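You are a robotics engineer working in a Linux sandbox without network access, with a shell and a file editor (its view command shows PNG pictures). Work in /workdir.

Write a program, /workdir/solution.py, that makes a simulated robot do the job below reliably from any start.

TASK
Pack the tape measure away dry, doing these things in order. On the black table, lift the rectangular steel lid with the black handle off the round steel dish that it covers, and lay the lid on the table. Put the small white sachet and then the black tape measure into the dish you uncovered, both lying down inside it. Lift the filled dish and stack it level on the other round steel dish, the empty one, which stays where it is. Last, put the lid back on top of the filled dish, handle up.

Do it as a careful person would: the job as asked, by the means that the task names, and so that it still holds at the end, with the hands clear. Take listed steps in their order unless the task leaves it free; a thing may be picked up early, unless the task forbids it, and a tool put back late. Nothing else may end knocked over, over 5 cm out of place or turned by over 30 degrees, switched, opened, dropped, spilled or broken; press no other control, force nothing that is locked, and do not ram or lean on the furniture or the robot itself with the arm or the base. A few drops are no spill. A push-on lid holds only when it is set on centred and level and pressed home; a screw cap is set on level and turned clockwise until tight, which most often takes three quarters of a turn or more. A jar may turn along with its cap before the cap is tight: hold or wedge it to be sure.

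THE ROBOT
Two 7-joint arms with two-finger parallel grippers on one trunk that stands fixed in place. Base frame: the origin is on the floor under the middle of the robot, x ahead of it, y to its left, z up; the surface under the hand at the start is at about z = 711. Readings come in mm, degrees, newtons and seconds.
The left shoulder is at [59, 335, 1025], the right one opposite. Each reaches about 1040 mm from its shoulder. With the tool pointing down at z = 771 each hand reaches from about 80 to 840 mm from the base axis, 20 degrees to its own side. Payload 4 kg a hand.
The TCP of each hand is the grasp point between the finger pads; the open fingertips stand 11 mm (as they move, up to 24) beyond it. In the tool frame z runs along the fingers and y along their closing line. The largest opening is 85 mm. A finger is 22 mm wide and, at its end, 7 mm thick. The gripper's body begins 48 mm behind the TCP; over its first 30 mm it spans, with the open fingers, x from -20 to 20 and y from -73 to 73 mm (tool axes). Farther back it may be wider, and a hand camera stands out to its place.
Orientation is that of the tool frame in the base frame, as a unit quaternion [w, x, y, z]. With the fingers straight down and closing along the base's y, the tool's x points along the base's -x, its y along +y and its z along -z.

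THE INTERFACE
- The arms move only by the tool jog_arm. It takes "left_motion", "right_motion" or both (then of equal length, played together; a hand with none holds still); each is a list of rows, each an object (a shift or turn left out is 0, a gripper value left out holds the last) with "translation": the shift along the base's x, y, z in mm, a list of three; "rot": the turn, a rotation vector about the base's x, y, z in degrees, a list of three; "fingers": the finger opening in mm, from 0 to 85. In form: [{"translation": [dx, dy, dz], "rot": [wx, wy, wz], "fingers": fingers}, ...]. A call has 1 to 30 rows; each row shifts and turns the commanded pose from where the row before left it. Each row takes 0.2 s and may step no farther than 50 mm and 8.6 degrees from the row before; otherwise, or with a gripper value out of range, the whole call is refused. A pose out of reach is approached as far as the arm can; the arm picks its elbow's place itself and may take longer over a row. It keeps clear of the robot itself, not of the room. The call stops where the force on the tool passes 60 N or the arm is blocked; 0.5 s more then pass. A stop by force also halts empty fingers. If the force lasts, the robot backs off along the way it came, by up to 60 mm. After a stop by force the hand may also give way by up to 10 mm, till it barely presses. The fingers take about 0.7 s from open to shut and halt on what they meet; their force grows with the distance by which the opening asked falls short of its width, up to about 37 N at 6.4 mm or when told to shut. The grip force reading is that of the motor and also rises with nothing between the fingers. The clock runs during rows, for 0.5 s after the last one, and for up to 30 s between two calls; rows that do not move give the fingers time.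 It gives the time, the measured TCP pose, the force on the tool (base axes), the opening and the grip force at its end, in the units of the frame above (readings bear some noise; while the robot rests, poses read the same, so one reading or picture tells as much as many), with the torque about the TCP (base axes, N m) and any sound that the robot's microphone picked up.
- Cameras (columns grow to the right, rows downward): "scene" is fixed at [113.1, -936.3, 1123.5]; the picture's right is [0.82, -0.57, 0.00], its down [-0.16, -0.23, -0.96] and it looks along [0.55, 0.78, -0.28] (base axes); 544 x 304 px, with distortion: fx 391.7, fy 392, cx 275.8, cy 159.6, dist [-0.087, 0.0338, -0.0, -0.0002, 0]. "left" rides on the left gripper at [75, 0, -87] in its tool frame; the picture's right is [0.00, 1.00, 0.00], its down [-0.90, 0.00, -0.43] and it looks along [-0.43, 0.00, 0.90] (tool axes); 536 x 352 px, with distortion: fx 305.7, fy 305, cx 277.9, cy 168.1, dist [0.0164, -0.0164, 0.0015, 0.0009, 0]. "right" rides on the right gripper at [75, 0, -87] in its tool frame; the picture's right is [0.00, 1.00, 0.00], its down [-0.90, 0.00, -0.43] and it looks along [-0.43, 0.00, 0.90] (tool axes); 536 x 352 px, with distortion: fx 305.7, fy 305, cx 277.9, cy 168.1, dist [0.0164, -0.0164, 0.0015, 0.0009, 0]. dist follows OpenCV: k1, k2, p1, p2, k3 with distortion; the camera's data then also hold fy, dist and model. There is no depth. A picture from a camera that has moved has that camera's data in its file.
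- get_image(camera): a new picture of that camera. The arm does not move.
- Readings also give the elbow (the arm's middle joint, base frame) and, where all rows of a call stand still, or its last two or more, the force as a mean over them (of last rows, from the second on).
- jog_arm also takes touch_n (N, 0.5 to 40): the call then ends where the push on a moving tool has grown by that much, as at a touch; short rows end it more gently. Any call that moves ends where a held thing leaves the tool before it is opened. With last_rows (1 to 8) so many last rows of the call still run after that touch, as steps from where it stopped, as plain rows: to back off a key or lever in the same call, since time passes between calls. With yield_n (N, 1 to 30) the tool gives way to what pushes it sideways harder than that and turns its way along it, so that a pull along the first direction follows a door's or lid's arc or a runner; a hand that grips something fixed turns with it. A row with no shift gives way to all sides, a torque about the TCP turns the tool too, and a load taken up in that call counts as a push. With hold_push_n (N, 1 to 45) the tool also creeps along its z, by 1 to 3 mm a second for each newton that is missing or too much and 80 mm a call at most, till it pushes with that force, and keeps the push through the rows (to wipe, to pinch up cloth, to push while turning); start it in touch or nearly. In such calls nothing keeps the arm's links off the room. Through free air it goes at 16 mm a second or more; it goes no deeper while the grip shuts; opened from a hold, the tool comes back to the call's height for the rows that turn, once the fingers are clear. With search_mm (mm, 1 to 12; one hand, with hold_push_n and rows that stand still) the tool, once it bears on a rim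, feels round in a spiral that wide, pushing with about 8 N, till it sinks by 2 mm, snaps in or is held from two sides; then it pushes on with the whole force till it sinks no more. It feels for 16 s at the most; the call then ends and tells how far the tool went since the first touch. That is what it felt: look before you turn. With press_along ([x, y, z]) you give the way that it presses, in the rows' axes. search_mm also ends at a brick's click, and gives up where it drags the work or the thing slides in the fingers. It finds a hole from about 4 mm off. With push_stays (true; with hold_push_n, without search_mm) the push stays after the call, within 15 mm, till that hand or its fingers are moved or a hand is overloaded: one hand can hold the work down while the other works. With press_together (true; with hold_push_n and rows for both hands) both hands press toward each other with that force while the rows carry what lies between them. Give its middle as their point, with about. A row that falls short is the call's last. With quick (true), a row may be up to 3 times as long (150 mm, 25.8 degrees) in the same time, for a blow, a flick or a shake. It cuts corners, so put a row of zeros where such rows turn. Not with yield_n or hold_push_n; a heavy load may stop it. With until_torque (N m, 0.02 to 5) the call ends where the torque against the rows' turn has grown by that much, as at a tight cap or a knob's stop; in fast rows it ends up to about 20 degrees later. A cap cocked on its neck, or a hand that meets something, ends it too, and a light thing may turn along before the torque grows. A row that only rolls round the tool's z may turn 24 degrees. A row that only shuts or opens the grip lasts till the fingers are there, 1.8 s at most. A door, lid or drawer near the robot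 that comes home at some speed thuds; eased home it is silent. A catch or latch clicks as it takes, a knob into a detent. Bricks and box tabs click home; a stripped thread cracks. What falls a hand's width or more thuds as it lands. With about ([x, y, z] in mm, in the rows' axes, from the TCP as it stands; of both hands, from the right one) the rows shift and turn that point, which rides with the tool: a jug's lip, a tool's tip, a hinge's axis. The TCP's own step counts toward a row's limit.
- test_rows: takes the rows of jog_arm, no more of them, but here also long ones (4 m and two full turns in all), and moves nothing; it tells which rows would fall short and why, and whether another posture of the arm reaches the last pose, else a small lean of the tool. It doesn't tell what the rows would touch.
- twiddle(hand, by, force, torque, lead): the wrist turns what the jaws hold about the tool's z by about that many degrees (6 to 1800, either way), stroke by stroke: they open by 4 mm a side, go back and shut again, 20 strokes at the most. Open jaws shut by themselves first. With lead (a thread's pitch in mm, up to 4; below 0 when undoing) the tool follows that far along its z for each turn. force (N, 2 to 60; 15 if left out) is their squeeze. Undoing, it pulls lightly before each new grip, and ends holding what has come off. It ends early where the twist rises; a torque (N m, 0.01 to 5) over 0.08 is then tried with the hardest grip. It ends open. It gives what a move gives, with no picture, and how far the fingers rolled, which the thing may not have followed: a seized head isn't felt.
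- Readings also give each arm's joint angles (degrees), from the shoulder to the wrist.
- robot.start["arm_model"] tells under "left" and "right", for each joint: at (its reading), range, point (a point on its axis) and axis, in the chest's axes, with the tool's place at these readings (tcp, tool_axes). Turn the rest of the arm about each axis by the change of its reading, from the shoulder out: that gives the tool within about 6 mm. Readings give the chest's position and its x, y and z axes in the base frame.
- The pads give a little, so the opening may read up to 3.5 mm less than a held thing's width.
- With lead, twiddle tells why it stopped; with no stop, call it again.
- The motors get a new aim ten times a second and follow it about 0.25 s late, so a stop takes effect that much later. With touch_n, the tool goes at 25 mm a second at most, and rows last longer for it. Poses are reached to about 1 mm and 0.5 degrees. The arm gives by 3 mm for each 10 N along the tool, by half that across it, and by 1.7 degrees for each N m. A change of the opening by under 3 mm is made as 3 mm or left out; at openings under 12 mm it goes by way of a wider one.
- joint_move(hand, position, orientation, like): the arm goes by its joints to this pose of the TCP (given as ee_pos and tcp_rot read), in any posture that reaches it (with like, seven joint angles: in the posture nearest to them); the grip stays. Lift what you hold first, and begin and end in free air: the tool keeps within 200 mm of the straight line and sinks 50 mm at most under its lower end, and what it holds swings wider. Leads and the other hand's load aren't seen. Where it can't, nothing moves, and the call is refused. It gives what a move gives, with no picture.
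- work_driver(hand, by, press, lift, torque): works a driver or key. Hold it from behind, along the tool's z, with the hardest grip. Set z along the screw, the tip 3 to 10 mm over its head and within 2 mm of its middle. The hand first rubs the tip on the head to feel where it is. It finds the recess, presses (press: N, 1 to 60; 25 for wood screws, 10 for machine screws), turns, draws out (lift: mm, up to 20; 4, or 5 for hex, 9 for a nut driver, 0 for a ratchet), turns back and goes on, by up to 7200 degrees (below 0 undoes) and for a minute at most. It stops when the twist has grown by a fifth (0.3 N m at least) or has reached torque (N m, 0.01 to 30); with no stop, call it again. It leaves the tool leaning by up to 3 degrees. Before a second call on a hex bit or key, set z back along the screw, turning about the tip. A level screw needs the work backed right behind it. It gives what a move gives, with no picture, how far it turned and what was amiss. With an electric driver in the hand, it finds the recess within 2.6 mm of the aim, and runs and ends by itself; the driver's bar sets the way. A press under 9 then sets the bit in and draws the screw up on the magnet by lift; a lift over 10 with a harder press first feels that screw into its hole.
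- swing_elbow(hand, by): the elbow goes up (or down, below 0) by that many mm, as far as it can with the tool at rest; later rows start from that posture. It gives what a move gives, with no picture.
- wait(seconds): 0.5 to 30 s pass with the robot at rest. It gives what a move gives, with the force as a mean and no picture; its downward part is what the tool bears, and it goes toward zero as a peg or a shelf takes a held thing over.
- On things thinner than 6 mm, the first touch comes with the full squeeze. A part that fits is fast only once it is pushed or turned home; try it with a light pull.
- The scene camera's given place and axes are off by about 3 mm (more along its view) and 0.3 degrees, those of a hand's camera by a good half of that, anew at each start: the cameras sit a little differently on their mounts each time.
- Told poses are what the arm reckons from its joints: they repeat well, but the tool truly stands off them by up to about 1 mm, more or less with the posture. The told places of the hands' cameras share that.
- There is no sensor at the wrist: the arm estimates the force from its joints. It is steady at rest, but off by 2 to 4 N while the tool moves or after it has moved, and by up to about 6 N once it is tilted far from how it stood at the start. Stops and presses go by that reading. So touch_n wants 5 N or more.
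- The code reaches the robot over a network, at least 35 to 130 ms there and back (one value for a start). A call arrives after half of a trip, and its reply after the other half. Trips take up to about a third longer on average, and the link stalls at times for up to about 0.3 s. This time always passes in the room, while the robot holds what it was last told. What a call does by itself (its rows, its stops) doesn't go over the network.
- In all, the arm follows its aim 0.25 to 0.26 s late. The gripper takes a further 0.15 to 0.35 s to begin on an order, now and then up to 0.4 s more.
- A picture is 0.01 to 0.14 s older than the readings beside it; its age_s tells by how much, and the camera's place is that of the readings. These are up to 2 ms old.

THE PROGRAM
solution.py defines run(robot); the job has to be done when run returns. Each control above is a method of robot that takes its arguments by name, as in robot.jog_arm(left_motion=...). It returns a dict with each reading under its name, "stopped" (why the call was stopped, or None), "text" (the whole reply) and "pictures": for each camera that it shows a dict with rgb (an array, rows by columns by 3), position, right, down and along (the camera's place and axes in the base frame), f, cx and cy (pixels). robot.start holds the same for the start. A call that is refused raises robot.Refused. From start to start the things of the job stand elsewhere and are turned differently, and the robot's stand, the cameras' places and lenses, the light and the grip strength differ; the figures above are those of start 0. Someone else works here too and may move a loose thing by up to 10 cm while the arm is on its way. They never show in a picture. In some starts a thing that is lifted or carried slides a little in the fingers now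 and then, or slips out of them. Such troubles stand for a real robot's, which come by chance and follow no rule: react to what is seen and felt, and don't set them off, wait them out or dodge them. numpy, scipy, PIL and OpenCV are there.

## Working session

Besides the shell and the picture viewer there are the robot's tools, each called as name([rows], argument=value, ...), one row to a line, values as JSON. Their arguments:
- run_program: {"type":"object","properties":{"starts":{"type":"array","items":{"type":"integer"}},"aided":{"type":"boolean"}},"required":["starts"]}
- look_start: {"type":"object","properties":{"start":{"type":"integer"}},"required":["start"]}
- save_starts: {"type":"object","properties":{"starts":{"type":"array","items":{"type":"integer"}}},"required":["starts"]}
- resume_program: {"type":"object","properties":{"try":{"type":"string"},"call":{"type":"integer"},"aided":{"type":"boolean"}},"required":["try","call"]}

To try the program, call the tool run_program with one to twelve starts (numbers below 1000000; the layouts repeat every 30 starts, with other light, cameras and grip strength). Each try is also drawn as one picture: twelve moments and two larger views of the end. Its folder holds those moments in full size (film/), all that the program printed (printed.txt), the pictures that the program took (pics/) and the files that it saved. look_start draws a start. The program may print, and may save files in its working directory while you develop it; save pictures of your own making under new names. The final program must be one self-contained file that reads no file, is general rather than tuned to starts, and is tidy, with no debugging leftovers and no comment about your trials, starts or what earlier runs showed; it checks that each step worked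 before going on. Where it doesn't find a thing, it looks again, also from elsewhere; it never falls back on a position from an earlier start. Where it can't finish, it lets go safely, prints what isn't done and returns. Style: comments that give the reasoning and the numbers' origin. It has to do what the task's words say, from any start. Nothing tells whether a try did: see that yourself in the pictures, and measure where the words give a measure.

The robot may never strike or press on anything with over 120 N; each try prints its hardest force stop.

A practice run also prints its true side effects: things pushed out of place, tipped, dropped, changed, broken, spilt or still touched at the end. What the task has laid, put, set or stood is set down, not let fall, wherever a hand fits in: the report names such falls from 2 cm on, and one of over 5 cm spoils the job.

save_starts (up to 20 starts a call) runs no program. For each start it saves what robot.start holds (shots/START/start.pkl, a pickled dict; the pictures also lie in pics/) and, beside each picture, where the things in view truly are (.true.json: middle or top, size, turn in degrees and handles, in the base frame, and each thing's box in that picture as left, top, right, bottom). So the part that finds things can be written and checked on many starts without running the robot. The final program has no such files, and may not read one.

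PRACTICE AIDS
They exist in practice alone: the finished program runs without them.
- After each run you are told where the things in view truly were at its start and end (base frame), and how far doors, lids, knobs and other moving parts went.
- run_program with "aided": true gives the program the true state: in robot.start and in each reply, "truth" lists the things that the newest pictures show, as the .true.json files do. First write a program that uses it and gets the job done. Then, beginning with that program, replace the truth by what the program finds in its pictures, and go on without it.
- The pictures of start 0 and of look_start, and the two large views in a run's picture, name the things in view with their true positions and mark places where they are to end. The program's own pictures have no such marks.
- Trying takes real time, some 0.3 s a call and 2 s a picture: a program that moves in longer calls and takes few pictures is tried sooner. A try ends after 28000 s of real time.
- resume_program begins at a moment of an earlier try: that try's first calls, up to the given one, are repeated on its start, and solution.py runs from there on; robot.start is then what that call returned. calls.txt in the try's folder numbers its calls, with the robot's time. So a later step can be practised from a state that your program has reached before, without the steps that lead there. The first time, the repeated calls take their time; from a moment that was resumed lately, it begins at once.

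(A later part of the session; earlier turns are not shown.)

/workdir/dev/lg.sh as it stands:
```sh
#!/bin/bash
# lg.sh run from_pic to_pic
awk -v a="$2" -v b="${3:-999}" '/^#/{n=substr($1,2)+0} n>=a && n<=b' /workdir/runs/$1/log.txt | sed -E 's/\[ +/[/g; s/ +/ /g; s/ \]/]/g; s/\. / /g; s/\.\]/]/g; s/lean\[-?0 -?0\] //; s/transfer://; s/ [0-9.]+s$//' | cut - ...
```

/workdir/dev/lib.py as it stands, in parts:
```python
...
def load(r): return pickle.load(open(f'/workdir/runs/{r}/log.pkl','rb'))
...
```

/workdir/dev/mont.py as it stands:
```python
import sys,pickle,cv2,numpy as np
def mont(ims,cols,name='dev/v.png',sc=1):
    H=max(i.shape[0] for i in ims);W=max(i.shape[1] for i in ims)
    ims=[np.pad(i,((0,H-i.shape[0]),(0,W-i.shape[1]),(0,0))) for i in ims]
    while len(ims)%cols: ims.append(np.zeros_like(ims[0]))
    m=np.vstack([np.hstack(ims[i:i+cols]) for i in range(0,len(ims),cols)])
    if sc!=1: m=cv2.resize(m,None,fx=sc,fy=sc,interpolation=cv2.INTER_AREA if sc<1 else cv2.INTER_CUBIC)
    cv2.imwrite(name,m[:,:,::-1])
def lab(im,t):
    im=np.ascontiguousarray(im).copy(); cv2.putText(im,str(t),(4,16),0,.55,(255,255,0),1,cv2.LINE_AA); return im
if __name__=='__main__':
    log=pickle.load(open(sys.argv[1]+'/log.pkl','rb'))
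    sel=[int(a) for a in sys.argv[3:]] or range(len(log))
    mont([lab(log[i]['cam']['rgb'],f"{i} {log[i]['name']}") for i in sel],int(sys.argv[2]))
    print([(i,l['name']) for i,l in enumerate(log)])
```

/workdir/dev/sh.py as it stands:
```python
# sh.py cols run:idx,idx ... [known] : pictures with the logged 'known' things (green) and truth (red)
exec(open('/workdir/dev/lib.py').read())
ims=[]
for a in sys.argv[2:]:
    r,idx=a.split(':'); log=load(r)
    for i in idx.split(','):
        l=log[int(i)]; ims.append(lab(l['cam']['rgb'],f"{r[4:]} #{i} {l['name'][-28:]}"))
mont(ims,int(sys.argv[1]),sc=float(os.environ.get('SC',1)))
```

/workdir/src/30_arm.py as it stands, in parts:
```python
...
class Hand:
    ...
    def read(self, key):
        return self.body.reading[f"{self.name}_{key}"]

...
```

run_program(starts=[61,63,67,69,74,81], aided=true)

```text
start 61: the program ran to its end; ended at 868 s after 503 calls; force stops 0; side effects: none; picture: runs/016_start61/film.png
truly, at the start (base frame, mm): parts bath lid middle [536.0, 64.0, 772.0], turned 90.0 degrees; black card table top [616.0, -66.0, 711.0], turned 90.0 degrees; desiccant sachet middle [844.0, 206.0, 713.0], turned -13.0 degrees; steel parts dish middle [536.0, 64.0, 732.0], turned 90.0 degrees; tape measure middle [487.0, -159.0, 728.0], turned 118.0 degrees; steel parts dish middle [638.0, 280.0, 732.0], turned 24.0 degrees; tape lock slide middle [513.0, -149.0, 725.0], slid to 0.0 (shut 0.0, open 6.0); tape hook middle [502.0, -135.0, 725.0], slid to -0.0 (shut 0.0, open 210.0); mobile phone middle [632.0, -121.0, 716.0], turned 57.0 degrees; yellow square head middle [338.0, -190.0, 721.0], slid to -0.0 (shut -20.0, open 301.0); combination square middle [331.0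, -40.0, 717.0], turned 76.0 degrees; test supply middle [513.0, 540.0, 763.0], turned 90.0 degrees; sway bar middle [769.0, -490.0, 757.0], turned 99.0 degrees; loom connector middle [828.0, -320.0, 802.0], turned to -1.1 degrees (shut -15.0, open 60.0); short bush bracket middle [327.0, -419.0, 780.0], turned to 0.0 degrees (shut 0.0, open 45.0)
truly, at the end (base frame, mm): parts bath lid middle [743.0, 96.0, 730.0], turned 120.0 degrees; black card table top [616.0, -66.0, 711.0], turned 90.0 degrees; desiccant sachet middle [505.0, 46.0, 727.0], turned 29.0 degrees; steel parts dish middle [536.0, 64.0, 732.0], turned 90.0 degrees; tape measure middle [504.0, -108.0, 729.0], turned -137.0 degrees; steel parts dish middle [638.0, 280.0, 732.0], turned 24.0 degrees; short bush bracket middle [327.0, -419.0, 780.0], turned to 0.0 degrees (shut 0.0, open 45.0); blue bleed nipple cap middle [577.0, -470.0, 788.0], turned 99.0 degrees; test supply middle [513.0, 540.0, 763.0], turned 90.0 degrees; test supply plug middle [367.0, 670.0, 811.0], turned 90.0 degrees; far sway bar arm middle [234.0, -543.0, 753.0], turned to -0.0 degrees (shut 0.0, open 25.0); yellow square head middle [338.0, -190.0, 721.0], slid to -0.0 (shut -20.0, open 301.0); test supply power key middle [595.0, 576.0, 738.0], slid to -0.0 (shut 0.0, open 2.0); test supply cord middle [397.0, 643.0, 731.0]; sway bar middle [769.0, -490.0, 757.0], turned 99.0 degrees; red test probe middle [750.0, 497.0, 722.0], turned -90.0 degrees
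truly, parts that move: tape lock slide slides from 0 (shut) to 6 (open) mm: 0 at the start, 0 to 0 on the way, 0 at the end; tape hook slides from 0 (shut) to 210 (open) mm: -0 at the start, -0 to -0 on the way, -0 at the end; yellow square head slides from -20 (shut) to 301 (open) mm: -0 at the start, -0 to -0 on the way, -0 at the end; loom connector turns from -15 (shut) to 60 (open) degrees: -1.1 at the start, -1.1 to -1.1 on the way, -1.1 at the end; short bush bracket turns from 0 (shut) to 45 (open) degrees: 0 at the start, 0 to 0 on the way, 0 at the end; far sway bar arm turns from 0 (shut) to 25 (open) degrees: -0 at the start, -0 to -0 on the way, -0 at the end; square lock nut turns from 0 (shut) to 180 (open) degrees: 180 at the start, 180 to 180 on the way, 180 at the end; test supply power key slides from 0 (shut) to 2 (open) mm: -0 at the start, -0 to -0 on the way, -0 at the end
faults {'cover:lid': 0.49, 'pack:tape': 0.54, 'stack:dish': 0.81}
Trouble: the tape slipped out of the fingers.
Trouble: the tape is not to be seen.
Trouble: the tape is not to be seen.
Trouble: the tape is not to be seen.
Trouble: the tape is not to be seen.
Trouble: the tape is not to be seen.
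Trouble: the tape is not to be seen.
Not done: putting the tape into the dish; stacking the dish on the other one; putting the lid back on; checking the dish; checking the tape.
bad 1 notfound 27 slid 0 pics 115

start 63: the program ran to its end; ended at 965 s after 584 calls; force stops 0; side effects: none; picture: runs/016_start63/film.png
truly, at the start (base frame, mm): parts bath lid middle [536.0, 113.0, 772.0], turned 90.0 degrees; black card table top [616.0, -16.0, 711.0], turned 90.0 degrees; desiccant sachet middle [943.0, 81.0, 713.0], turned -141.0 degrees; steel parts dish middle [536.0, 113.0, 732.0], turned 90.0 degrees; tape measure middle [456.0, -119.0, 728.0], turned 7.0 degrees; steel parts dish middle [711.0, 142.0, 732.0], turned -13.0 degrees; tape lock slide middle [456.0, -147.0, 725.0], slid to 0.0 (shut 0.0, open 6.0); tape hook middle [474.0, -141.0, 725.0], slid to -0.0 (shut 0.0, open 210.0); test supply middle [513.0, 590.0, 763.0], turned 90.0 degrees; yellow square head middle [338.0, -140.0, 721.0], slid to 0.0 (shut -20.0, open 301.0); square lock nut middle [329.0, -129.0, 724.0], turned to 180.0 degrees (shut 0.0, open 180.0); short bush bracket middle [327.0, -369.0, 780.0], turned to 0.0 degrees (shut 0.0, open 45.0); test supply power key middle [595.0, 626.0, 738.0], slid to -0.0 (shut 0.0, open 2.0); combination square middle [331.0, 10.0, 717.0], turned 76.0 degrees; red test probe middle [750.0, 547.0, 722.0], turned -90.0 degrees; blue bleed nipple cap middle [577.0, -420.0, 788.0], turned 99.0 degrees
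truly, at the end (base frame, mm): parts bath lid middle [884.0, 258.0, 730.0], turned 135.0 degrees; black card table top [616.0, -16.0, 711.0], turned 90.0 degrees; desiccant sachet middle [538.0, 147.0, 727.0], turned 179.0 degrees; steel parts dish middle [536.0, 113.0, 732.0], turned 89.0 degrees; tape measure middle [492.0, -47.0, 728.0], turned -137.0 degrees; steel parts dish middle [711.0, 141.0, 732.0], turned -12.0 degrees; short bush bracket middle [327.0, -369.0, 780.0], turned to 0.0 degrees (shut 0.0, open 45.0); blue bleed nipple cap middle [577.0, -420.0, 788.0], turned 99.0 degrees; test supply middle [513.0, 590.0, 763.0], turned 90.0 degrees; far sway bar arm middle [234.0, -494.0, 753.0], turned to -0.0 degrees (shut 0.0, open 25.0); sway bar middle [768.0, -440.0, 757.0], turned 99.0 degrees; test supply power key middle [595.0, 626.0, 738.0], slid to -0.0 (shut 0.0, open 2.0); yellow square head middle [338.0, -140.0, 721.0], slid to 0.0 (shut -20.0, open 301.0); test supply cord middle [397.0, 693.0, 731.0]
truly, parts that move: tape lock slide slides from 0 (shut) to 6 (open) mm: 0 at the start, 0 to 0 on the way, 0 at the end; tape hook slides from 0 (shut) to 210 (open) mm: -0 at the start, -0 to -0 on the way, -0 at the end; yellow square head slides from -20 (shut) to 301 (open) mm: 0 at the start, 0 to 0 on the way, 0 at the end; square lock nut turns from 0 (shut) to 180 (open) degrees: 180 at the start, 180 to 180 on the way, 180 at the end; short bush bracket turns from 0 (shut) to 45 (open) degrees: 0 at the start, 0 to 0 on the way, 0 at the end; test supply power key slides from 0 (shut) to 2 (open) mm: -0 at the start, -0 to -0 on the way, -0 at the end; far sway bar arm turns from 0 (shut) to 25 (open) degrees: -0 at the start, -0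 to -0 on the way, -0 at the end; caliper lock screw turns from 0 (shut) to 120 (open) degrees: 0 at the start, 0 to 0 on the way, 0 at the end
faults {'pack:tape': 0.73, 'cover:lid': 0.1}
Trouble: the sachet is no longer under the hand.
Trouble: the sachet slipped out of the fingers.
Trouble: the tape slipped out of the fingers.
Trouble: the tape is not to be seen.
Trouble: the tape is not to be seen.
Trouble: the tape is not to be seen.
Trouble: the tape is not to be seen.
Trouble: the tape is not to be seen.
Trouble: the tape is not to be seen.
Not done: putting the tape into the dish; stacking the dish on the other one; putting the lid back on; checking the dish; checking the tape.
bad 4 notfound 31 slid 0 pics 134

start 67: the program ran to its end; ended at 584 s after 379 calls; force stops 0; side effects: none; picture: runs/016_start67/film.png
truly, at the start (base frame, mm): parts bath lid middle [814.0, 36.0, 772.0], turned -90.0 degrees; black card table top [734.0, 166.0, 711.0], turned -90.0 degrees; desiccant sachet middle [380.0, 142.0, 713.0], turned -15.0 degrees; steel parts dish middle [814.0, 36.0, 732.0], turned -90.0 degrees; tape measure middle [876.0, 175.0, 728.0], turned 22.0 degrees; steel parts dish middle [472.0, -103.0, 732.0], turned -61.0 degrees; loom connector middle [522.0, 420.0, 802.0], turned to -1.1 degrees (shut -15.0, open 60.0); caliper slider middle [447.0, 247.0, 719.0], slid to 55.0 (shut 0.0, open 150.0); caliper lock screw middle [437.0, 225.0, 716.0], turned to 0.0 degrees (shut 0.0, open 120.0); dial caliper middle [429.0, 255.0, 714.0], turned -170.0 degrees; caliper thumb wheel middle [417.0, 255.0, 715.0], turned to 573.0 degrees (shut -20.0, open 1600.0); loom tail middle [477.0, 473.0, 800.0], turned to 0.0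 degrees (shut -50.0, open 50.0); phone power key middle [674.0, 224.0, 717.0], slid to -0.0 (shut 0.0, open 1.0); long bush bracket middle [368.0, 415.0, 768.0], turned to -0.0 degrees (shut 0.0, open 60.0); phone volume key middle [701.0, 266.0, 717.0], slid to -0.0 (shut 0.0, open 1.0); mobile phone middle [719.0, 221.0, 716.0], turned -123.0 degrees
truly, at the end (base frame, mm): parts bath lid middle [476.0, -107.0, 794.0], turned -39.0 degrees; black card table top [734.0, 166.0, 711.0], turned -90.0 degrees; desiccant sachet middle [451.0, -114.0, 741.0], turned -72.0 degrees; steel parts dish middle [472.0, -102.0, 746.0], turned -89.0 degrees; tape measure middle [452.0, -92.0, 760.0], turned 156.0 degrees; steel parts dish middle [472.0, -103.0, 732.0], turned -60.0 degrees; loom tail middle [477.0, 473.0, 800.0], turned to 0.0 degrees (shut -50.0, open 50.0); loom connector middle [522.0, 420.0, 802.0], turned to -1.1 degrees (shut -15.0, open 60.0); long bush bracket middle [368.0, 415.0, 768.0], turned to -0.0 degrees (shut 0.0, open 60.0); caliper slider middle [447.0, 247.0, 719.0], slid to 55.0 (shut 0.0, open 150.0); dial caliper middle [429.0, 255.0, 714.0], turned -170.0 degrees; sway bar middle [582.0, 590.0, 757.0], turned -81.0 degrees; red test probe middle [600.0, -397.0, 722.0], turned 90.0 degrees; two-core probe lead middle [668.0, -558.0, 714.0]; tape lock slide middle [466.0, -68.0, 757.0], slid to 0.0 (shut 0.0, open 6.0); tape hook middle [448.0, -64.0, 757.0], slid to -0.0 (shut 0.0, open 210.0)
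truly, parts that move: loom connector turns from -15 (shut) to 60 (open) degrees: -1.1 at the start, -1.1 to -1.1 on the way, -1.1 at the end; caliper slider slides from 0 (shut) to 150 (open) mm: 55 at the start, 55 to 55 on the way, 55 at the end; caliper lock screw turns from 0 (shut) to 120 (open) degrees: 0 at the start, 0 to 0 on the way, 0 at the end; caliper thumb wheel turns from -20 (shut) to 1600 (open) degrees: 573 at the start, 573 to 573 on the way, 573 at the end; loom tail turns from -50 (shut) to 50 (open) degrees: 0 at the start, 0 to 0 on the way, 0 at the end; phone power key slides from 0 (shut) to 1 (open) mm: -0 at the start, -0 to -0 on the way, -0 at the end; long bush bracket turns from 0 (shut) to 60 (open) degrees: -0 at the start, -0 to -0 on the way, -0 at the end; phone volume key slides from 0 (shut) to 1 (open) mm: -0 at the start, -0 to -0 on the way, -0 at the end
faults {'stack:dish': 0.33, 'uncover:lid': 0.43, 'cover:lid': 0.06}
Trouble: the lid slipped out of the fingers.
Trouble: the dish slipped out of the fingers.
Trouble: the lid slipped out of the fingers.
The tape measure is packed away.
bad 0 notfound 14 slid 0 pics 87

start 69: the program ran to its end; ended at 334 s after 236 calls; force stops 0; side effects: none; picture: runs/016_start69/film.png
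truly, at the start (base frame, mm): parts bath lid middle [586.0, 63.0, 772.0], turned 90.0 degrees; black card table top [666.0, -66.0, 711.0], turned 90.0 degrees; desiccant sachet middle [725.0, 112.0, 713.0], turned 155.0 degrees; steel parts dish middle [586.0, 63.0, 732.0], turned 90.0 degrees; tape measure middle [485.0, -129.0, 728.0], turned -86.0 degrees; steel parts dish middle [886.0, 169.0, 732.0], turned -157.0 degrees; tape hook middle [462.0, -145.0, 725.0], slid to -0.0 (shut 0.0, open 210.0); tape lock slide middle [457.0, -127.0, 725.0], slid to 0.0 (shut 0.0, open 6.0); yellow square head middle [388.0, -190.0, 721.0], slid to -0.0 (shut -20.0, open 301.0); short bush bracket middle [377.0, -419.0, 780.0], turned to 0.0 degrees (shut 0.0, open 45.0); mobile phone middle [681.0, -121.0, 716.0], turned 57.0 degrees; combination square middle [381.0, -40.0, 717.0], turned 76.0 degrees; sway bar middle [818.0, -490.0, 757.0], turned 99.0 degrees; test supply middle [563.0, 540.0, 763.0], turned 90.0 degrees; loom connector middle [878.0, -320.0, 802.0], turned to -1.1 degrees (shut -15.0, open 60.0)
truly, at the end (base frame, mm): parts bath lid middle [896.0, 168.0, 791.0], turned -109.0 degrees; black card table top [666.0, -66.0, 711.0], turned 90.0 degrees; steel parts dish middle [893.0, 171.0, 746.0], turned 34.0 degrees; steel parts dish middle [893.0, 171.0, 732.0], turned -159.0 degrees; short bush bracket middle [377.0, -419.0, 780.0], turned to 0.0 degrees (shut 0.0, open 45.0); blue bleed nipple cap middle [627.0, -470.0, 788.0], turned 99.0 degrees; test supply middle [563.0, 540.0, 763.0], turned 90.0 degrees; far sway bar arm middle [284.0, -544.0, 753.0], turned to -0.0 degrees (shut 0.0, open 25.0); test supply plug middle [417.0, 670.0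, 811.0], turned 90.0 degrees; yellow square head middle [388.0, -190.0, 721.0], slid to -0.0 (shut -20.0, open 301.0); test supply power key middle [645.0, 576.0, 738.0], slid to -0.0 (shut 0.0, open 2.0); sway bar middle [818.0, -490.0, 757.0], turned 99.0 degrees
truly, parts that move: tape hook slides from 0 (shut) to 210 (open) mm: -0 at the start, -0 to -0 on the way, -0 at the end; tape lock slide slides from 0 (shut) to 6 (open) mm: 0 at the start, 0 to 0 on the way, 0 at the end; yellow square head slides from -20 (shut) to 301 (open) mm: -0 at the start, -0 to -0 on the way, -0 at the end; short bush bracket turns from 0 (shut) to 45 (open) degrees: 0 at the start, 0 to 0 on the way, 0 at the end; loom connector turns from -15 (shut) to 60 (open) degrees: -1.1 at the start, -1.1 to -1.1 on the way, -1.1 at the end; far sway bar arm turns from 0 (shut) to 25 (open) degrees: -0 at the start, -0 to -0 on the way, -0 at the end; square lock nut turns from 0 (shut) to 180 (open) degrees: 180 at the start, 180 to 180 on the way, 180 at the end; test supply power key slides from 0 (shut) to 2 (open) mm: -0 at the start, -0 to -0 on the way, -0 at the end
faults {'uncover:lid': 0.07, 'pack:sachet': 0.49, 'stack:dish': 0.75}
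Trouble: the lid slipped out of the fingers.
Trouble: the sachet slipped out of the fingers.
Trouble: injected.
The tape measure is packed away.
bad 0 notfound 2 slid 0 pics 55

start 74: the program ran to its end; ended at 1181 s after 750 calls; force stops 0; side effects: none; picture: runs/016_start74/film.png
truly, at the start (base frame, mm): parts bath lid middle [586.0, 63.0, 772.0], turned 90.0 degrees; black card table top [666.0, -66.0, 711.0], turned 90.0 degrees; desiccant sachet middle [968.0, 170.0, 713.0], turned -56.0 degrees; steel parts dish middle [586.0, 63.0, 732.0], turned 90.0 degrees; tape measure middle [495.0, -88.0, 728.0], turned 17.0 degrees; steel parts dish middle [582.0, 277.0, 732.0], turned -31.0 degrees; tape lock slide middle [500.0, -116.0, 725.0], slid to 0.0 (shut 0.0, open 6.0); tape hook middle [516.0, -107.0, 725.0], slid to -0.0 (shut 0.0, open 210.0); square lock nut middle [379.0, -179.0, 724.0], turned to 180.0 degrees (shut 0.0, open 180.0); combination square middle [381.0, -40.0, 717.0], turned 76.0 degrees; yellow square head middle [388.0, -190.0, 721.0], slid to -0.0 (shut -20.0, open 301.0); mobile phone middle [681.0, -121.0, 716.0], turned 57.0 degrees; test supply middle [563.0, 540.0, 763.0], turned 90.0 degrees; short bush bracket middle [377.0, -419.0, 780.0], turned to 0.0 degrees (shut 0.0, open 45.0)
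truly, at the end (base frame, mm): parts bath lid middle [804.0, 210.0, 730.0], turned 105.0 degrees; black card table top [666.0, -66.0, 711.0], turned 90.0 degrees; desiccant sachet middle [585.0, 259.0, 727.0], turned 0.0 degrees; steel parts dish middle [586.0, 63.0, 732.0], turned 91.0 degrees; tape measure middle [609.0, 53.0, 756.0], turned -48.0 degrees; steel parts dish middle [582.0, 277.0, 732.0], turned -31.0 degrees; short bush bracket middle [377.0, -419.0, 780.0], turned to 0.0 degrees (shut 0.0, open 45.0); blue bleed nipple cap middle [627.0, -470.0, 788.0], turned 99.0 degrees; test supply middle [563.0, 540.0, 763.0], turned 90.0 degrees; far sway bar arm middle [284.0, -544.0, 753.0], turned to -0.0 degrees (shut 0.0, open 25.0); test supply plug middle [417.0, 670.0, 811.0], turned 90.0 degrees; yellow square head middle [388.0, -190.0, 721.0], slid to -0.0 (shut -20.0, open 301.0); test supply power key middle [645.0, 576.0, 738.0], slid to -0.0 (shut 0.0, open 2.0); sway bar middle [818.0, -490.0, 757.0], turned 99.0 degrees
truly, parts that move: tape lock slide slides from 0 (shut) to 6 (open) mm: 0 at the start, 0 to 0 on the way, 0 at the end; tape hook slides from 0 (shut) to 210 (open) mm: -0 at the start, -0 to -0 on the way, -0 at the end; square lock nut turns from 0 (shut) to 180 (open) degrees: 180 at the start, 180 to 180 on the way, 180 at the end; yellow square head slides from -20 (shut) to 301 (open) mm: -0 at the start, -0 to -0 on the way, -0 at the end; short bush bracket turns from 0 (shut) to 45 (open) degrees: 0 at the start, 0 to 0 on the way, 0 at the end; far sway bar arm turns from 0 (shut) to 25 (open) degrees: -0 at the start, -0 to -0 on the way, -0 at the end; loom connector turns from -15 (shut) to 60 (open) degrees: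 -1.1 at the start, -1.1 to -1.1 on the way, -1.1 at the end; phone volume key slides from 0 (shut) to 1 (open) mm: -0 at the start, -0 to -0 on the way, -0 at the end
faults {'pack:tape': 0.73, 'stack:dish': 0.1, 'uncover:lid': 0.19}
Trouble: the lid slipped out of the fingers.
Trouble: the lid slipped out of the fingers.
Trouble: the sachet did not come to rest in its place.
Trouble: the sachet is no longer under the hand.
Trouble: the sachet slipped out of the fingers.
Trouble: the tape slipped out of the fingers.
Trouble: the tape is not to be seen.
Trouble: the tape is not to be seen.
Trouble: the tape is not to be seen.
Trouble: the tape is not to be seen.
Trouble: the tape is not to be seen.
Trouble: the tape is not to be seen.
Not done: putting the tape into the dish; putting the lid back on; checking the dish; checking the tape.
bad 23 notfound 39 slid 0 pics 172

start 81: the program ran to its end; ended at 433 s after 305 calls; force stops 0; side effects: none; picture: runs/016_start81/film.png
truly, at the start (base frame, mm): parts bath lid middle [586.0, 63.0, 772.0], turned 90.0 degrees; black card table top [666.0, -66.0, 711.0], turned 90.0 degrees; desiccant sachet middle [850.0, -41.0, 713.0], turned 19.0 degrees; steel parts dish middle [586.0, 63.0, 732.0], turned 90.0 degrees; tape measure middle [530.0, -154.0, 728.0], turned 139.0 degrees; steel parts dish middle [953.0, 228.0, 732.0], turned 123.0 degrees; tape hook middle [535.0, -126.0, 725.0], slid to -0.0 (shut 0.0, open 210.0); yellow square head middle [388.0, -190.0, 721.0], slid to 0.0 (shut -20.0, open 301.0); mobile phone middle [681.0, -121.0, 716.0], turned 57.0 degrees; short bush bracket middle [377.0, -419.0, 780.0], turned to 0.0 degrees (shut 0.0, open 45.0); combination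 square middle [381.0, -40.0, 717.0], turned 76.0 degrees; test supply middle [563.0, 540.0, 763.0], turned 90.0 degrees; sway bar middle [818.0, -490.0, 757.0], turned 99.0 degrees; loom connector middle [878.0, -320.0, 802.0], turned to -1.1 degrees (shut -15.0, open 60.0)
truly, at the end (base frame, mm): parts bath lid middle [934.0, 239.0, 790.0], turned 160.0 degrees; black card table top [666.0, -66.0, 711.0], turned 90.0 degrees; desiccant sachet middle [968.0, 252.0, 741.0], turned -127.0 degrees; steel parts dish middle [934.0, 236.0, 746.0], turned -8.0 degrees; steel parts dish middle [934.0, 236.0, 732.0], turned 147.0 degrees; short bush bracket middle [377.0, -419.0, 780.0], turned to 0.0 degrees (shut 0.0, open 45.0); blue bleed nipple cap middle [627.0, -470.0, 788.0], turned 99.0 degrees; test supply middle [563.0, 540.0, 763.0], turned 90.0 degrees; far sway bar arm middle [284.0, -544.0, 753.0], turned to -0.0 degrees (shut 0.0, open 25.0); yellow square head middle [388.0, -190.0, 721.0], slid to 0.0 (shut -20.0, open 301.0); test supply cord middle [447.0, 643.0, 731.0]; test supply power key middle [645.0, 576.0, 738.0], slid to -0.0 (shut 0.0, open 2.0); sway bar middle [818.0, -490.0, 757.0], turned 99.0 degrees
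truly, parts that move: tape hook slides from 0 (shut) to 210 (open) mm: -0 at the start, -0 to -0 on the way, -0 at the end; yellow square head slides from -20 (shut) to 301 (open) mm: 0 at the start, 0 to 0 on the way, 0 at the end; short bush bracket turns from 0 (shut) to 45 (open) degrees: 0 at the start, 0 to 0 on the way, 0 at the end; loom connector turns from -15 (shut) to 60 (open) degrees: -1.1 at the start, -1.1 to -1.1 on the way, -1.1 at the end; far sway bar arm turns from 0 (shut) to 25 (open) degrees: -0 at the start, -0 to -0 on the way, -0 at the end; square lock nut turns from 0 (shut) to 180 (open) degrees: 180 at the start, 180 to 180 on the way, 180 at the end; tape lock slide slides from 0 (shut) to 6 (open) mm: 0 at the start, 0 to 0 on the way, 0 at the end; test supply power key slides from 0 (shut) to 2 (open) mm: -0 at the start, -0 to -0 on the way, -0 at the end
faults {'pack:tape': 0.16, 'pack:sachet': 0.61, 'stack:dish': 0.69}
Trouble: the sachet slipped out of the fingers.
Trouble: the tape slipped out of the fingers.
Trouble: injected.
Trouble: the lid slipped out of the fingers.
The tape measure is packed away.
bad 0 notfound 2 slid 0 pics 69
```

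```bash
cd /workdir; for r in 61 63 74; do echo == $r; dev/lg.sh 016_start$r 0 | grep -A9 'FAULT pack:tape' | cut -c1-150; done; python3 - <<'E'
exec(open('dev/lib.py').read())
for r in ('016_start61','016_start63','016_start74'):
    L=load(r); print(r,[ (t['centre'],t['yaw'],t['tilt'],t['size']) for l in L[-8:] for t in l['truth'] if t['name']=='tape measure'][:1])
print([t for t in L[-3]['truth'] if t['name']=='tape measure'])
E
dev/lg.sh 016_start74 6 34 | cut -c1-150
```

```text
== 61
 FAULT pack:tape 0.54
 TROUBLE injected
 TROUBLE the tape slipped out of the fingers
#23 t189 review/seek:dish/look_near r [529 12 862 30 15 15] w84.7
 loc dish ok [535.9 64 711] y0 s0.80 err[-0.1 0 0] dyaw0 ttilt0 moved1
#24 t192 review/seek:tape/look_near r [493 -56 926 30 15 0] w84.7
 loc tape NOTFOUND [522.1 -38.4 770.2] y119 lean[0.5 -0.2] s0.84 err[18.1 69.5 57.7] dyaw-104 ttilt168 BAD moved0
#25 t197 review/seek:tape/look_near r [359 4 938 30 45 -30] w84.7
 loc tape NOTFOUND [522.1 -38.4 770.2] y119 lean[0.5 -0.2] s0.84 err[18.1 69.5 57.7] dyaw-104 ttilt168 BAD moved0
#26 t216 review/seek:tape/survey l [470 210 1029 -0 25 0] w85.3
== 63
 FAULT pack:tape 0.73
 TROUBLE injected
 TROUBLE the tape slipped out of the fingers
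#38 t270 review/seek:dish/look_near l [495 69 859 45 25 0] w85.2
 loc dish ok [536.3 115.2 711] y0 s0.87 err[0.3 2.2 0] dyaw0 ttilt0 moved4
#39 t272 review/seek:tape/look_near l [472 -9 918 45 25 -0] w85.2
 loc tape NOTFOUND [515.9 32.9 771] y133 lean[-0.3 -0.2] s0.86 err[23.9 80 59.5] dyaw-90 ttilt180 BAD moved0
#40 t276 review/seek:tape/look_near l [582 99 990 45 -15 -0] w85.2
 loc tape NOTFOUND [515.9 32.9 771] y133 lean[-0.3 -0.2] s0.86 err[23.9 80 59.5] dyaw-90 ttilt180 BAD moved0
#41 t281 review/seek:tape/survey l [470 210 1030 -0 25 0] w85.2
== 74
 FAULT pack:tape 0.73
 TROUBLE injected
 TROUBLE the tape slipped out of the fingers
#77 t488 review/seek:dish/look_near l [581 288 884 -75 5 0] w85.2
 loc dish NOTFOUND [583.2 282.3 725] y0 s0.74 err[1.2 5.3 14] dyaw0 ttilt0 BAD moved0
#78 t494 review/seek:dish/look_near l [606 431 910 -75 45 -15] w85.2
 loc dish ok [585.2 283 725] y0 s0.74 err[3.2 6 14] dyaw0 ttilt0 BAD moved2
#79 t498 review/seek:tape/look_near l [579 103 932 -75 25 -0] w85.2
 loc tape NOTFOUND [594.1 46 784.3] y15 lean[0.2 0.2] s0.84 err[-14.9 -7.1 44.8] dyaw63 ttilt90 BAD moved0
#80 t503 review/seek:tape/look_near l [500 -26 990 -60 5 30] w85.2
016_start61 [([504.0, -108.0, 729.0], -137.0, 168, [56.0, 54.0, 33.0])]
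016_start63 [([492.0, -47.0, 728.0], -137.0, 180, [56.0, 54.0, 33.0])]
016_start74 [([609.0, 53.0, 756.0], -48.0, 90, [56.0, 54.0, 33.0])]
[{'name': 'tape measure', 'centre': [609.0, 53.0, 756.0], 'size': [56.0, 54.0, 33.0], 'yaw': -48.0, 'tilt': 90, 'foot_top_z': [726.0, 785.0]}]
#6 t84 uncover/lid/reach_for l [573 60 868 -90 -0 7] w32.0
 loc lid ok [587.3 62.1 753] y90 s0.82 err[1.3 -0.9 0] dyaw-0 ttilt0 moved4
 feel() -> None at [585.9 61.8 793.3] F[-0.8 1.8 1.2] w32.0
#7 t90 uncover/lid/pick l [586 62 793 -90 0 7] w32.0
 near lid s0.99 err[1.3 -0.9 0] dyaw-0 ttilt0
 grip 0 -> 8.8 g44
#8 t92 uncover/lid/deliver/carry l [586 62 812 -90 0 7] w8.8
 held tilt0 s0.84/t1 s0.84/t1 err[0.1 -1.4 0.5] dyaw-0 ttilt0 g43
 FAULT uncover:lid 0.19
 TROUBLE injected
 TROUBLE the lid slipped out of the fingers
#9 t104 review/seek:lid/look_near l [627 158 961 -90 25 -0] w85.2
 loc lid ok [630.1 97.1 753] y90 s0.99 err[1.1 -2.9 0] dyaw0 ttilt0 moved5
 plan lid l c2.3 pick[629 98 795 -91 10 7] place[805 209 753 -76 10 7] goal[806 208 711 105 1]
#10 t109 uncover/lid/reach_for l [620 112 868 -91 10 7] w32.0
 loc lid ok [629.6 97.3 753] y91 s0.84 err[0.6 -2.7 0] dyaw1 ttilt0 moved0
 feel() -> None at [628 98.2 795.6] F[-0.1 1.3 1.6] w32.0
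#11 t114 uncover/lid/pick l [628 98 796 -91 10 7] w32.0
 near lid s0.97 err[0.6 -2.7 0] dyaw1 ttilt0
 grip 0 -> 8.8 g44
#12 t117 uncover/lid/deliver/carry l [629 98 813 -91 10 7] w8.8
 held tilt0 s0.81/t1 s0.80/t0 err[0.3 -1.8 -0.1] dyaw-0 ttilt0 g44
#13 t119 uncover/lid/deliver/carry l [715 153 813 -83 10 7] w8.8
 held tilt0 s0.89/t2 s0.89/t2 err[-0.2 -2.5 5.6] dyaw1 ttilt3 g44
#14 t121 uncover/lid/deliver/carry l [805 208 815 -77 10 7] w8.8
 held tilt0 s0.88/t2 s0.89/t2 err[0.9 -3.3 5.8] dyaw1 ttilt3 g44
 loc dish NOTFOUND [629.6 97.3 711] y0 s0.00 err[43.6 34.3 0] dyaw0 ttilt0 BAD moved0
 STOP jog_arm stopped in row 11 (left hand): the held thing left the tool; the commanded pose is now the measured one
 feel() -> 29.3 at [806 207.9 773.3] F[-1.5 2.3 1.4] w0.0
 TROUBLE the lid slipped out of the fingers
#15 t132 review/seek:lid/look_near l [776 264 918 -60 25 0] w85.2
 loc lid ok [810.9 206.9 711] y105 s1.00 err[1.9 -2.1 0] dyaw0 ttilt0 moved3
 plan lid l c2.2 pick[810 208 753 -76 10 7] place[805 209 753 -76 10 7] goal[806 208 711 105 1]
#16 t136 uncover/lid/reach_for l [798 217 826 -76 10 7] w32.4
 loc lid ok [810.3 206.1 711] y105 s0.87 err[1.3 -2.9 0] dyaw0 ttilt0 moved1
 feel() -> None at [808.6 207.2 752.1] F[0.5 2 2] w32.4
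#17 t141 uncover/lid/pick l [809 207 752 -77 10 7] w32.4
 near lid s1.00 err[1.3 -2.9 0] dyaw0 ttilt0
 grip 0 -> 8.8 g44
#18 t144 uncover/lid/deliver/carry l [808 208 812 -77 10 7] w8.8
 held tilt0 s0.85/t1 s0.83/t0 err[1 -2.1 -0] dyaw0 ttilt0 g44
#19 t145 uncover/lid/deliver/carry l [806 209 813 -77 10 7] w8.8
 held tilt0 s0.82/t1 s0.82/t1 err[1.3 -2.1 0.4] dyaw0 ttilt0 g44
 loc dish NOTFOUND [629.6 97.3 711] y0 s0.00 err[43.6 34.3 0] dyaw0 ttilt0 BAD moved0
 feel() -> 9.7 at [803.5 209.4 751.9] F[0.4 1.3 1.6] w8.8
#20 t159 review/seek:lid/look_near l [788 270 898 -74 25 -0] w85.2
 loc lid ok [806.1 208.1 711] y105 s0.99 err[2.1 -1.9 0] dyaw-0 ttilt0 moved1
#21 t163 pack/review/seek:dish/look_near l [613 155 859 -75 25 0] w85.2
 loc dish ok [584.8 271.7 725] y0 s0.82 err[2.8 -5.3 14] dyaw0 ttilt0 BAD moved180
#22 t167 pack/review/seek:sachet/look_near l [902 182 854 -45 25 15] w85.2
 loc sachet ok [972.1 169 711] y125 s0.80 err[4.1 -1 0] dyaw1 ttilt0 moved1
 plan sachet l c7.9 pick[961 165 734 20 51 0] place[585 287 762 90 51 0] goal[585 300 739 195 0]
#23 t177 pack/sachet/reach_for l [906 146 782 20 51 0] w60.5
 loc sachet ok [972.9 170.5 711] y125 s0.63 err[4.9 0.5 0] dyaw1 ttilt0 moved2
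 feel() -> None at [961.2 165.6 733.7] F[0.2 2.5 0.5] w60.5
 feel() -> 15.0 at [961.9 165.4 733.1] F[-0.3 1.6 1.6] w60.5
#24 t185 pack/sachet/pick l [961 166 736 21 51 -0] w60.5
 near sachet s0.83 err[4.9 0.5 0] dyaw1 ttilt0
 grip 36 -> 36.4 g0
 grip 28 -> 34.1 g33
#25 t190 pack/sachet/deliver/carry l [961 166 809 20 51 0] w34.1
 held tilt0 err[3.5 1.9 -1.6] dyaw1 ttilt0 g33
#26 t194 pack/sachet/deliver/carry l [583 294 810 76 51 -1] w34.1
 held tilt0 err[0.6 4.7 -0.8] dyaw2 ttilt0 g33
 loc dish ok [581.3 271.2 725] y0 s0.59 err[-0.7 -5.8 14] dyaw0 ttilt0 BAD moved3
 feel() -> None at [583.5 294.7 752.9] F[-1.1 2.2 0.4] w34.1
#27 t200 pack/sachet/deliver/carry l [583 295 809 75 51 -0] w34.1
 held tilt0 err[0.6 4.3 -1.3] dyaw2 ttilt0 g33
#28 t201 pack/sachet/deliver/carry l [579 294 810 75 51 -0] w34.1
 held tilt0 err[0.8 4.2 -1.2] dyaw2 ttilt0 g33
 loc dish ok [580.7 271.1 725] y0 s0.58 err[-1.3 -5.9 14] dyaw0 ttilt0 BAD moved1
 feel() -> None at [578.8 294.1 753.3] F[-0.8 2 -0.1] w34.1
#29 t206 pack/sachet/deliver/carry l [579 294 810 75 51 -0] w34.1
 held tilt0 err[0.3 3.3 -1.2] dyaw2 ttilt0 g33
#30 t207 pack/sachet/deliver/carry l [579 293 809 75 51 -0] w34.1
 held tilt0 err[0.5 3.5 -1.3] dyaw2 ttilt0 g33
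 loc dish ok [580.5 271.1 725] y0 s0.59 err[-1.5 -5.9 14] dyaw0 ttilt0 BAD moved0
 feel() -> None at [577.6 294.4 753.9] F[-0.2 1.6 -0.1] w34.1
#31 t213 pack/sachet/deliver/carry l [578 294 810 75 51 0] w34.1
 held tilt0 err[0.2 3.4 -0.2] dyaw2 ttilt1 g32
#32 t214 pack/sachet/deliver/carry l [578 294 809 75 51 -0] w34.1
 held tilt0 err[0.3 4.1 -1] dyaw2 ttilt0 g32
 loc dish ok [580.7 271.2 725] y0 s0.58 err[-1.3 -5.8 14] dyaw0 ttilt0 BAD moved0
 feel() -> None at [578 294.1 754.1] F[-0.4 1.8 0.1] w34.1
#33 t219 pack/sachet/deliver/carry l [578 294 810 75 51 0] w34.1
 held tilt0 err[0.6 3.6 -0.7] dyaw2 ttilt0 g32
#34 t220 pack/sachet/deliver/carry l [578 294 810 75 50 -0] w34.1
 held tilt0 err[0.8 3.6 -1.3] dyaw3 ttilt0 g33
 loc dish ok [581 271.1 725] y0 s0.59 err[-1 -5.9 14] dyaw0 ttilt0 BAD moved0
 feel() -> None at [578 294 753.5] F[-0.1 2.7 0.6] w34.1
```

```bash
cd /workdir; python3 dev/sh.py 3 016_start61:22,24,25 016_start63:39,40 016_start74:79
```

```text
(no output)
```

View /workdir/dev/v.png

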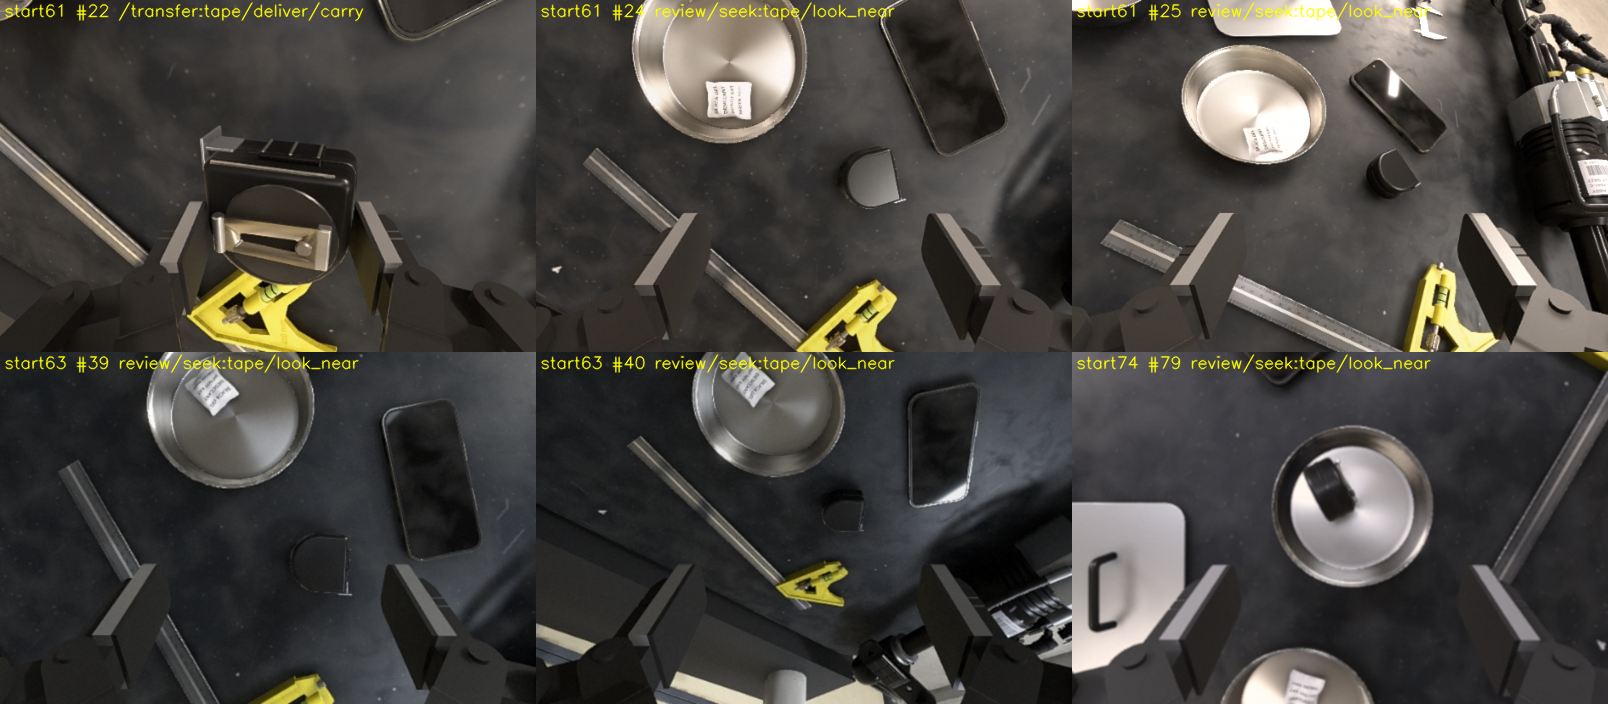

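```bash
cd /workdir; dev/lg.sh 012_start102 6 12 | cut -c1-140; for r in 67 69 81; do echo == $r; dev/lg.sh 016_start$r 0 | grep -A60 'FAULT stack' | grep -v -E 'carry|held|survey|near|grip|/pick' | head -34 | cut -c1-140; done
```

```text
#6 t79 uncover/lid/reach_for l [639 62 869 -90 0 0] w31.6
 loc lid ok [636 63.1 753] y90 s0.81 err[-0 0.1 0] dyaw-0 ttilt0 moved3
 feel() -> None at [636.6 63 793.5] F[0.7 -0.3 1.5] w31.6
#7 t84 uncover/lid/pick l [637 63 794 -90 0 -0] w31.6
 near lid s0.98 err[-0 0.1 0] dyaw-0 ttilt0
#8 t87 uncover/lid/deliver/carry l [636 63 825 -90 0 -0] w8.8
 held tilt0 s0.80/t3 s0.79/t1 err[-0.4 -0.8 1.1] dyaw-0 ttilt0 g32
#9 t89 uncover/lid/deliver/carry l [581 128 826 -60 0 -0] w8.8
 held tilt0 s0.78/t1 s0.76/t1 err[-0.5 -1 0.6] dyaw0 ttilt0 g32
#10 t91 uncover/lid/deliver/carry l [525 191 825 -30 0 -0] w8.8
 held tilt0 s0.79/t3 s0.78/t1 err[-0 -0.8 0.6] dyaw-0 ttilt0 g32
#11 t93 uncover/lid/deliver/carry l [470 257 826 -0 0 -0] w8.8
 held tilt0 s0.61/t0 s0.60/t4 err[0.3 -0.5 0.1] dyaw-0 ttilt0 g32
 loc dish NOTFOUND [636 63.1 711] y0 s0.00 err[-0 -0.9 0] dyaw0 ttilt0 moved0
 feel() -> 10.0 at [470.4 256.1 751.3] F[1.1 0.1 -0.8] w8.8
#12 t105 review/seek:lid/look_near l [474 256 909 0 5 0] w84.8
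 loc lid ok [470.4 255.5 711] y180 s0.99 err[0.4 -1.5 0] dyaw-0 ttilt0 moved0
== 67
 FAULT stack:dish 0.33
 TROUBLE injected
 TROUBLE the dish slipped out of the fingers
 loc tape ok [680.4 7.8 725] y149 s0.89 err[-1.6 0.8 -4.5] dyaw0 ttilt6 moved43
 loc sachet NOTFOUND [671.3 1.6 725] y81 s0.70 err[-7.7 14.6 0] dyaw-21 ttilt0 BAD moved0
 loc dish ok [703.5 -3.9 711] y-10 s0.89 err[0.5 1.1 0] dyaw0 ttilt0 moved8
 loc tape ok [680.4 7.8 725] y149 s0.89 err[-1.6 0.8 -4.5] dyaw0 ttilt6 moved0
 loc sachet NOTFOUND [671.3 1.6 725] y81 s0.70 err[-7.7 14.6 0] dyaw-21 ttilt0 BAD moved0
 loc sachet NOTFOUND [671.3 1.6 725] y81 s0.70 err[-7.7 14.6 0] dyaw-21 ttilt0 BAD moved0
 loc sachet NOTFOUND [671.3 1.6 725] y81 s0.70 err[-7.7 14.6 0] dyaw-21 ttilt0 BAD moved0
 loc sachet [39, 40, 41, 42, 43, 44] NOTFOUND [671.3 1.6 725] y81 s0.70 err[-7.7 14.6 0] dyaw-21 ttilt0 BAD moved0
 loc sachet [45, 46, 47, 48, 49, 50] NOTFOUND [671.3 1.6 725] y81 s0.70 err[-7.7 14.6 0] dyaw-21 ttilt0 BAD moved0
 TROUBLE the sachet is not to be seen
 loc spare ok [471.4 -105.6 711] y0 s0.85 err[-0.6 -2.6 0] dyaw0 ttilt0 moved2
 plan dish l c4.1 pick[641 -40 751 -60 -0 22] place[409 -142 765 -60 -0 22] goal[471 -106 725 350 0]
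#52 t382 stack/dish/reach_for l [617 -54 821 -60 0 22] w19.7
 loc dish ok [704 -5.4 711] y-10 s0.82 err[1 -0.4 0] dyaw0 ttilt0 moved2
 feel() -> None at [640.3 -42.1 751.3] F[-0.7 -0.3 -0.9] w19.7
 loc spare NOTFOUND [471.4 -105.6 711] y0 s0.85 err[-0.6 -2.6 0] dyaw0 ttilt0 moved0
 feel() -> 23.2 at [407.3 -142.7 777.5] F[-0.1 1 -4.1] w5.3
 loc dish ok [473.4 -102.9 725] y-10 s0.87 err[1.4 0.1 0] dyaw0 ttilt0 moved4
 loc tape ok [451.8 -90.5 739] y156 s0.91 err[-0.2 0.5 -3.5] dyaw0 ttilt6 moved2
 loc sachet NOTFOUND [441.3 -97.5 739] y81 s0.70 err[-9.7 16.5 0] dyaw-27 ttilt0 BAD moved0
 loc sachet NOTFOUND [441.3 -97.5 739] y81 s0.70 err[-9.7 16.5 0] dyaw-27 ttilt0 BAD moved0
 loc sachet NOTFOUND [441.3 -97.5 739] y81 s0.70 err[-9.7 16.5 0] dyaw-27 ttilt0 BAD moved0
== 69
 FAULT stack:dish 0.75
 TROUBLE injected
 feel(12.0,) -> 39.2 at [819.4 143.4 781.9] F[-0.1 -2.1 0.9] w2.7
 loc dish ok [892.9 169.4 725] y-60 s0.71 err[-0.1 -1.6 0] dyaw0 ttilt0 moved5
 loc tape ok [886.9 185.5 739] y61 s0.93 err[-0.1 1.5 -0.5] dyaw0 ttilt0 moved11
 loc sachet ok [929.8 160.4 739] y61 s0.67 err[1.8 0.4 0] dyaw-0 ttilt0 moved12
 plan lid l c2.3 pick[663 276 756 -0 -0 -28] place[890 171 816 70 -0 -28] goal[893 169 771 250 0]
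#48 t296 cover/lid/reach_for l [663 312 822 0 -0 -28] w32.3
 loc lid ok [663 273.4 711] y180 s0.98 err[-0 1.4 0] dyaw-0 ttilt0 moved0
 feel() -> None at [662.9 276.1 755.2] F[-0.4 0.3 0.1] w32.3
 loc dish NOTFOUND [892.9 169.4 725] y-60 s0.71 err[-0.1 -1.6 0] dyaw0 ttilt0 moved0
 feel() -> 10.0 at [891.2 170.3 815.4] F[2 0.7 -0.2] w8.7
 loc lid ok [893.6 171.2 772.9] y251 lean[0.2 2.6] s1.00 err[-1.5 3.1 0.9] dyaw0 ttilt4 moved2
== 81
 FAULT stack:dish 0.69
 TROUBLE injected
 feel(12.0,) -> 31.3 at [768 89.9 771.6] F[0.6 -0.6 1.4] w2.9
 loc tape ok [863.2 96.7 725] y28 s0.91 err[2.2 1.7 -0.5] dyaw0 ttilt0 moved18
 loc sachet ok [872.2 139.8 725] y-94 s0.64 err[3.2 0.8 0] dyaw-1 ttilt0 moved31
 loc dish ok [848.6 107.5 711] y-75 s0.78 err[1.6 -1.5 0] dyaw0 ttilt0 moved15
 loc tape ok [863.2 96.7 725] y28 s0.91 err[2.2 1.7 -0.5] dyaw0 ttilt0 moved0
 loc sachet ok [872.3 140 725] y-94 s0.64 err[3.3 1 0] dyaw-1 ttilt0 moved0
 loc spare ok [940.7 236.1 711] y0 s0.78 err[1.7 0.1 0] dyaw0 ttilt0 moved15
 plan dish l c5.6 pick[786 71 751 -60 -0 22] place[869 230 765 -85 -0 22] goal[941 236 725 260 0]
#51 t338 stack/dish/reach_for l [761 58 818 -60 -0 22] w20.0
 loc dish ok [849.2 108 711] y-75 s0.82 err[2.2 -1 0] dyaw0 ttilt0 moved1
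 feel() -> None at [786.6 73 749.8] F[-0.7 -0.1 0.1] w20.0
 loc spare ok [939.3 235.3 711] y0 s0.64 err[0.3 -0.7 0] dyaw0 ttilt0 moved2
 feel() -> 20.3 at [868.9 231.4 773.9] F[2.4 -1.2 -2.5] w3.9
 loc dish ok [932.7 235.7 730] y-100 lean[0.3 1.8] s0.91 err[0.3 -0.4 4] dyaw0 ttilt2 moved8
 loc tape ok [942.5 219.4 744] y-3 s0.90 err[1.5 1.4 3.5] dyaw0 ttilt2 moved1
 loc sachet ok [968.5 251.5 744] y-127 s0.68 err[2.5 -0.5 4] dyaw-0 ttilt2 moved4
 plan lid l c2.6 pick[723 256 756 -8 29 16] place[929 236 821 -28 29 16] goal[933 236 776 160 0]
#59 t374 cover/lid/reach_for l [686 241 819 -8 29 16] w32.0
 loc lid ok [726 257.2 711] y180 s0.99 err[1 1.2 0] dyaw0 ttilt0 moved1
 feel() -> None at [721.7 255.9 755] F[-0.9 -1.1 0] w32.0
 TROUBLE the lid slipped out of the fingers
 loc lid ok [732.4 263.9 711] y180 s1.00 err[2.4 1.9 0] dyaw0 ttilt0 moved9
 loc dish ok [934.3 235.5 725] y-100 s0.72 err[1.3 -0.5 -1] dyaw0 ttilt2 moved2
 plan lid l c2.6 pick[729 262 757 -12 28 24] place[930 235 817 -32 28 24] goal[934 236 771 160 0]
#63 t399 cover/lid/reach_for l [692 238 818 -12 28 24] w31.7
 loc lid ok [731.5 262.6 711] y180 s0.97 err[1.5 0.6 0] dyaw-0 ttilt0 moved2
 feel() -> None at [727.8 259.2 756] F[-0.2 -0.6 0.1] w31.7
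```

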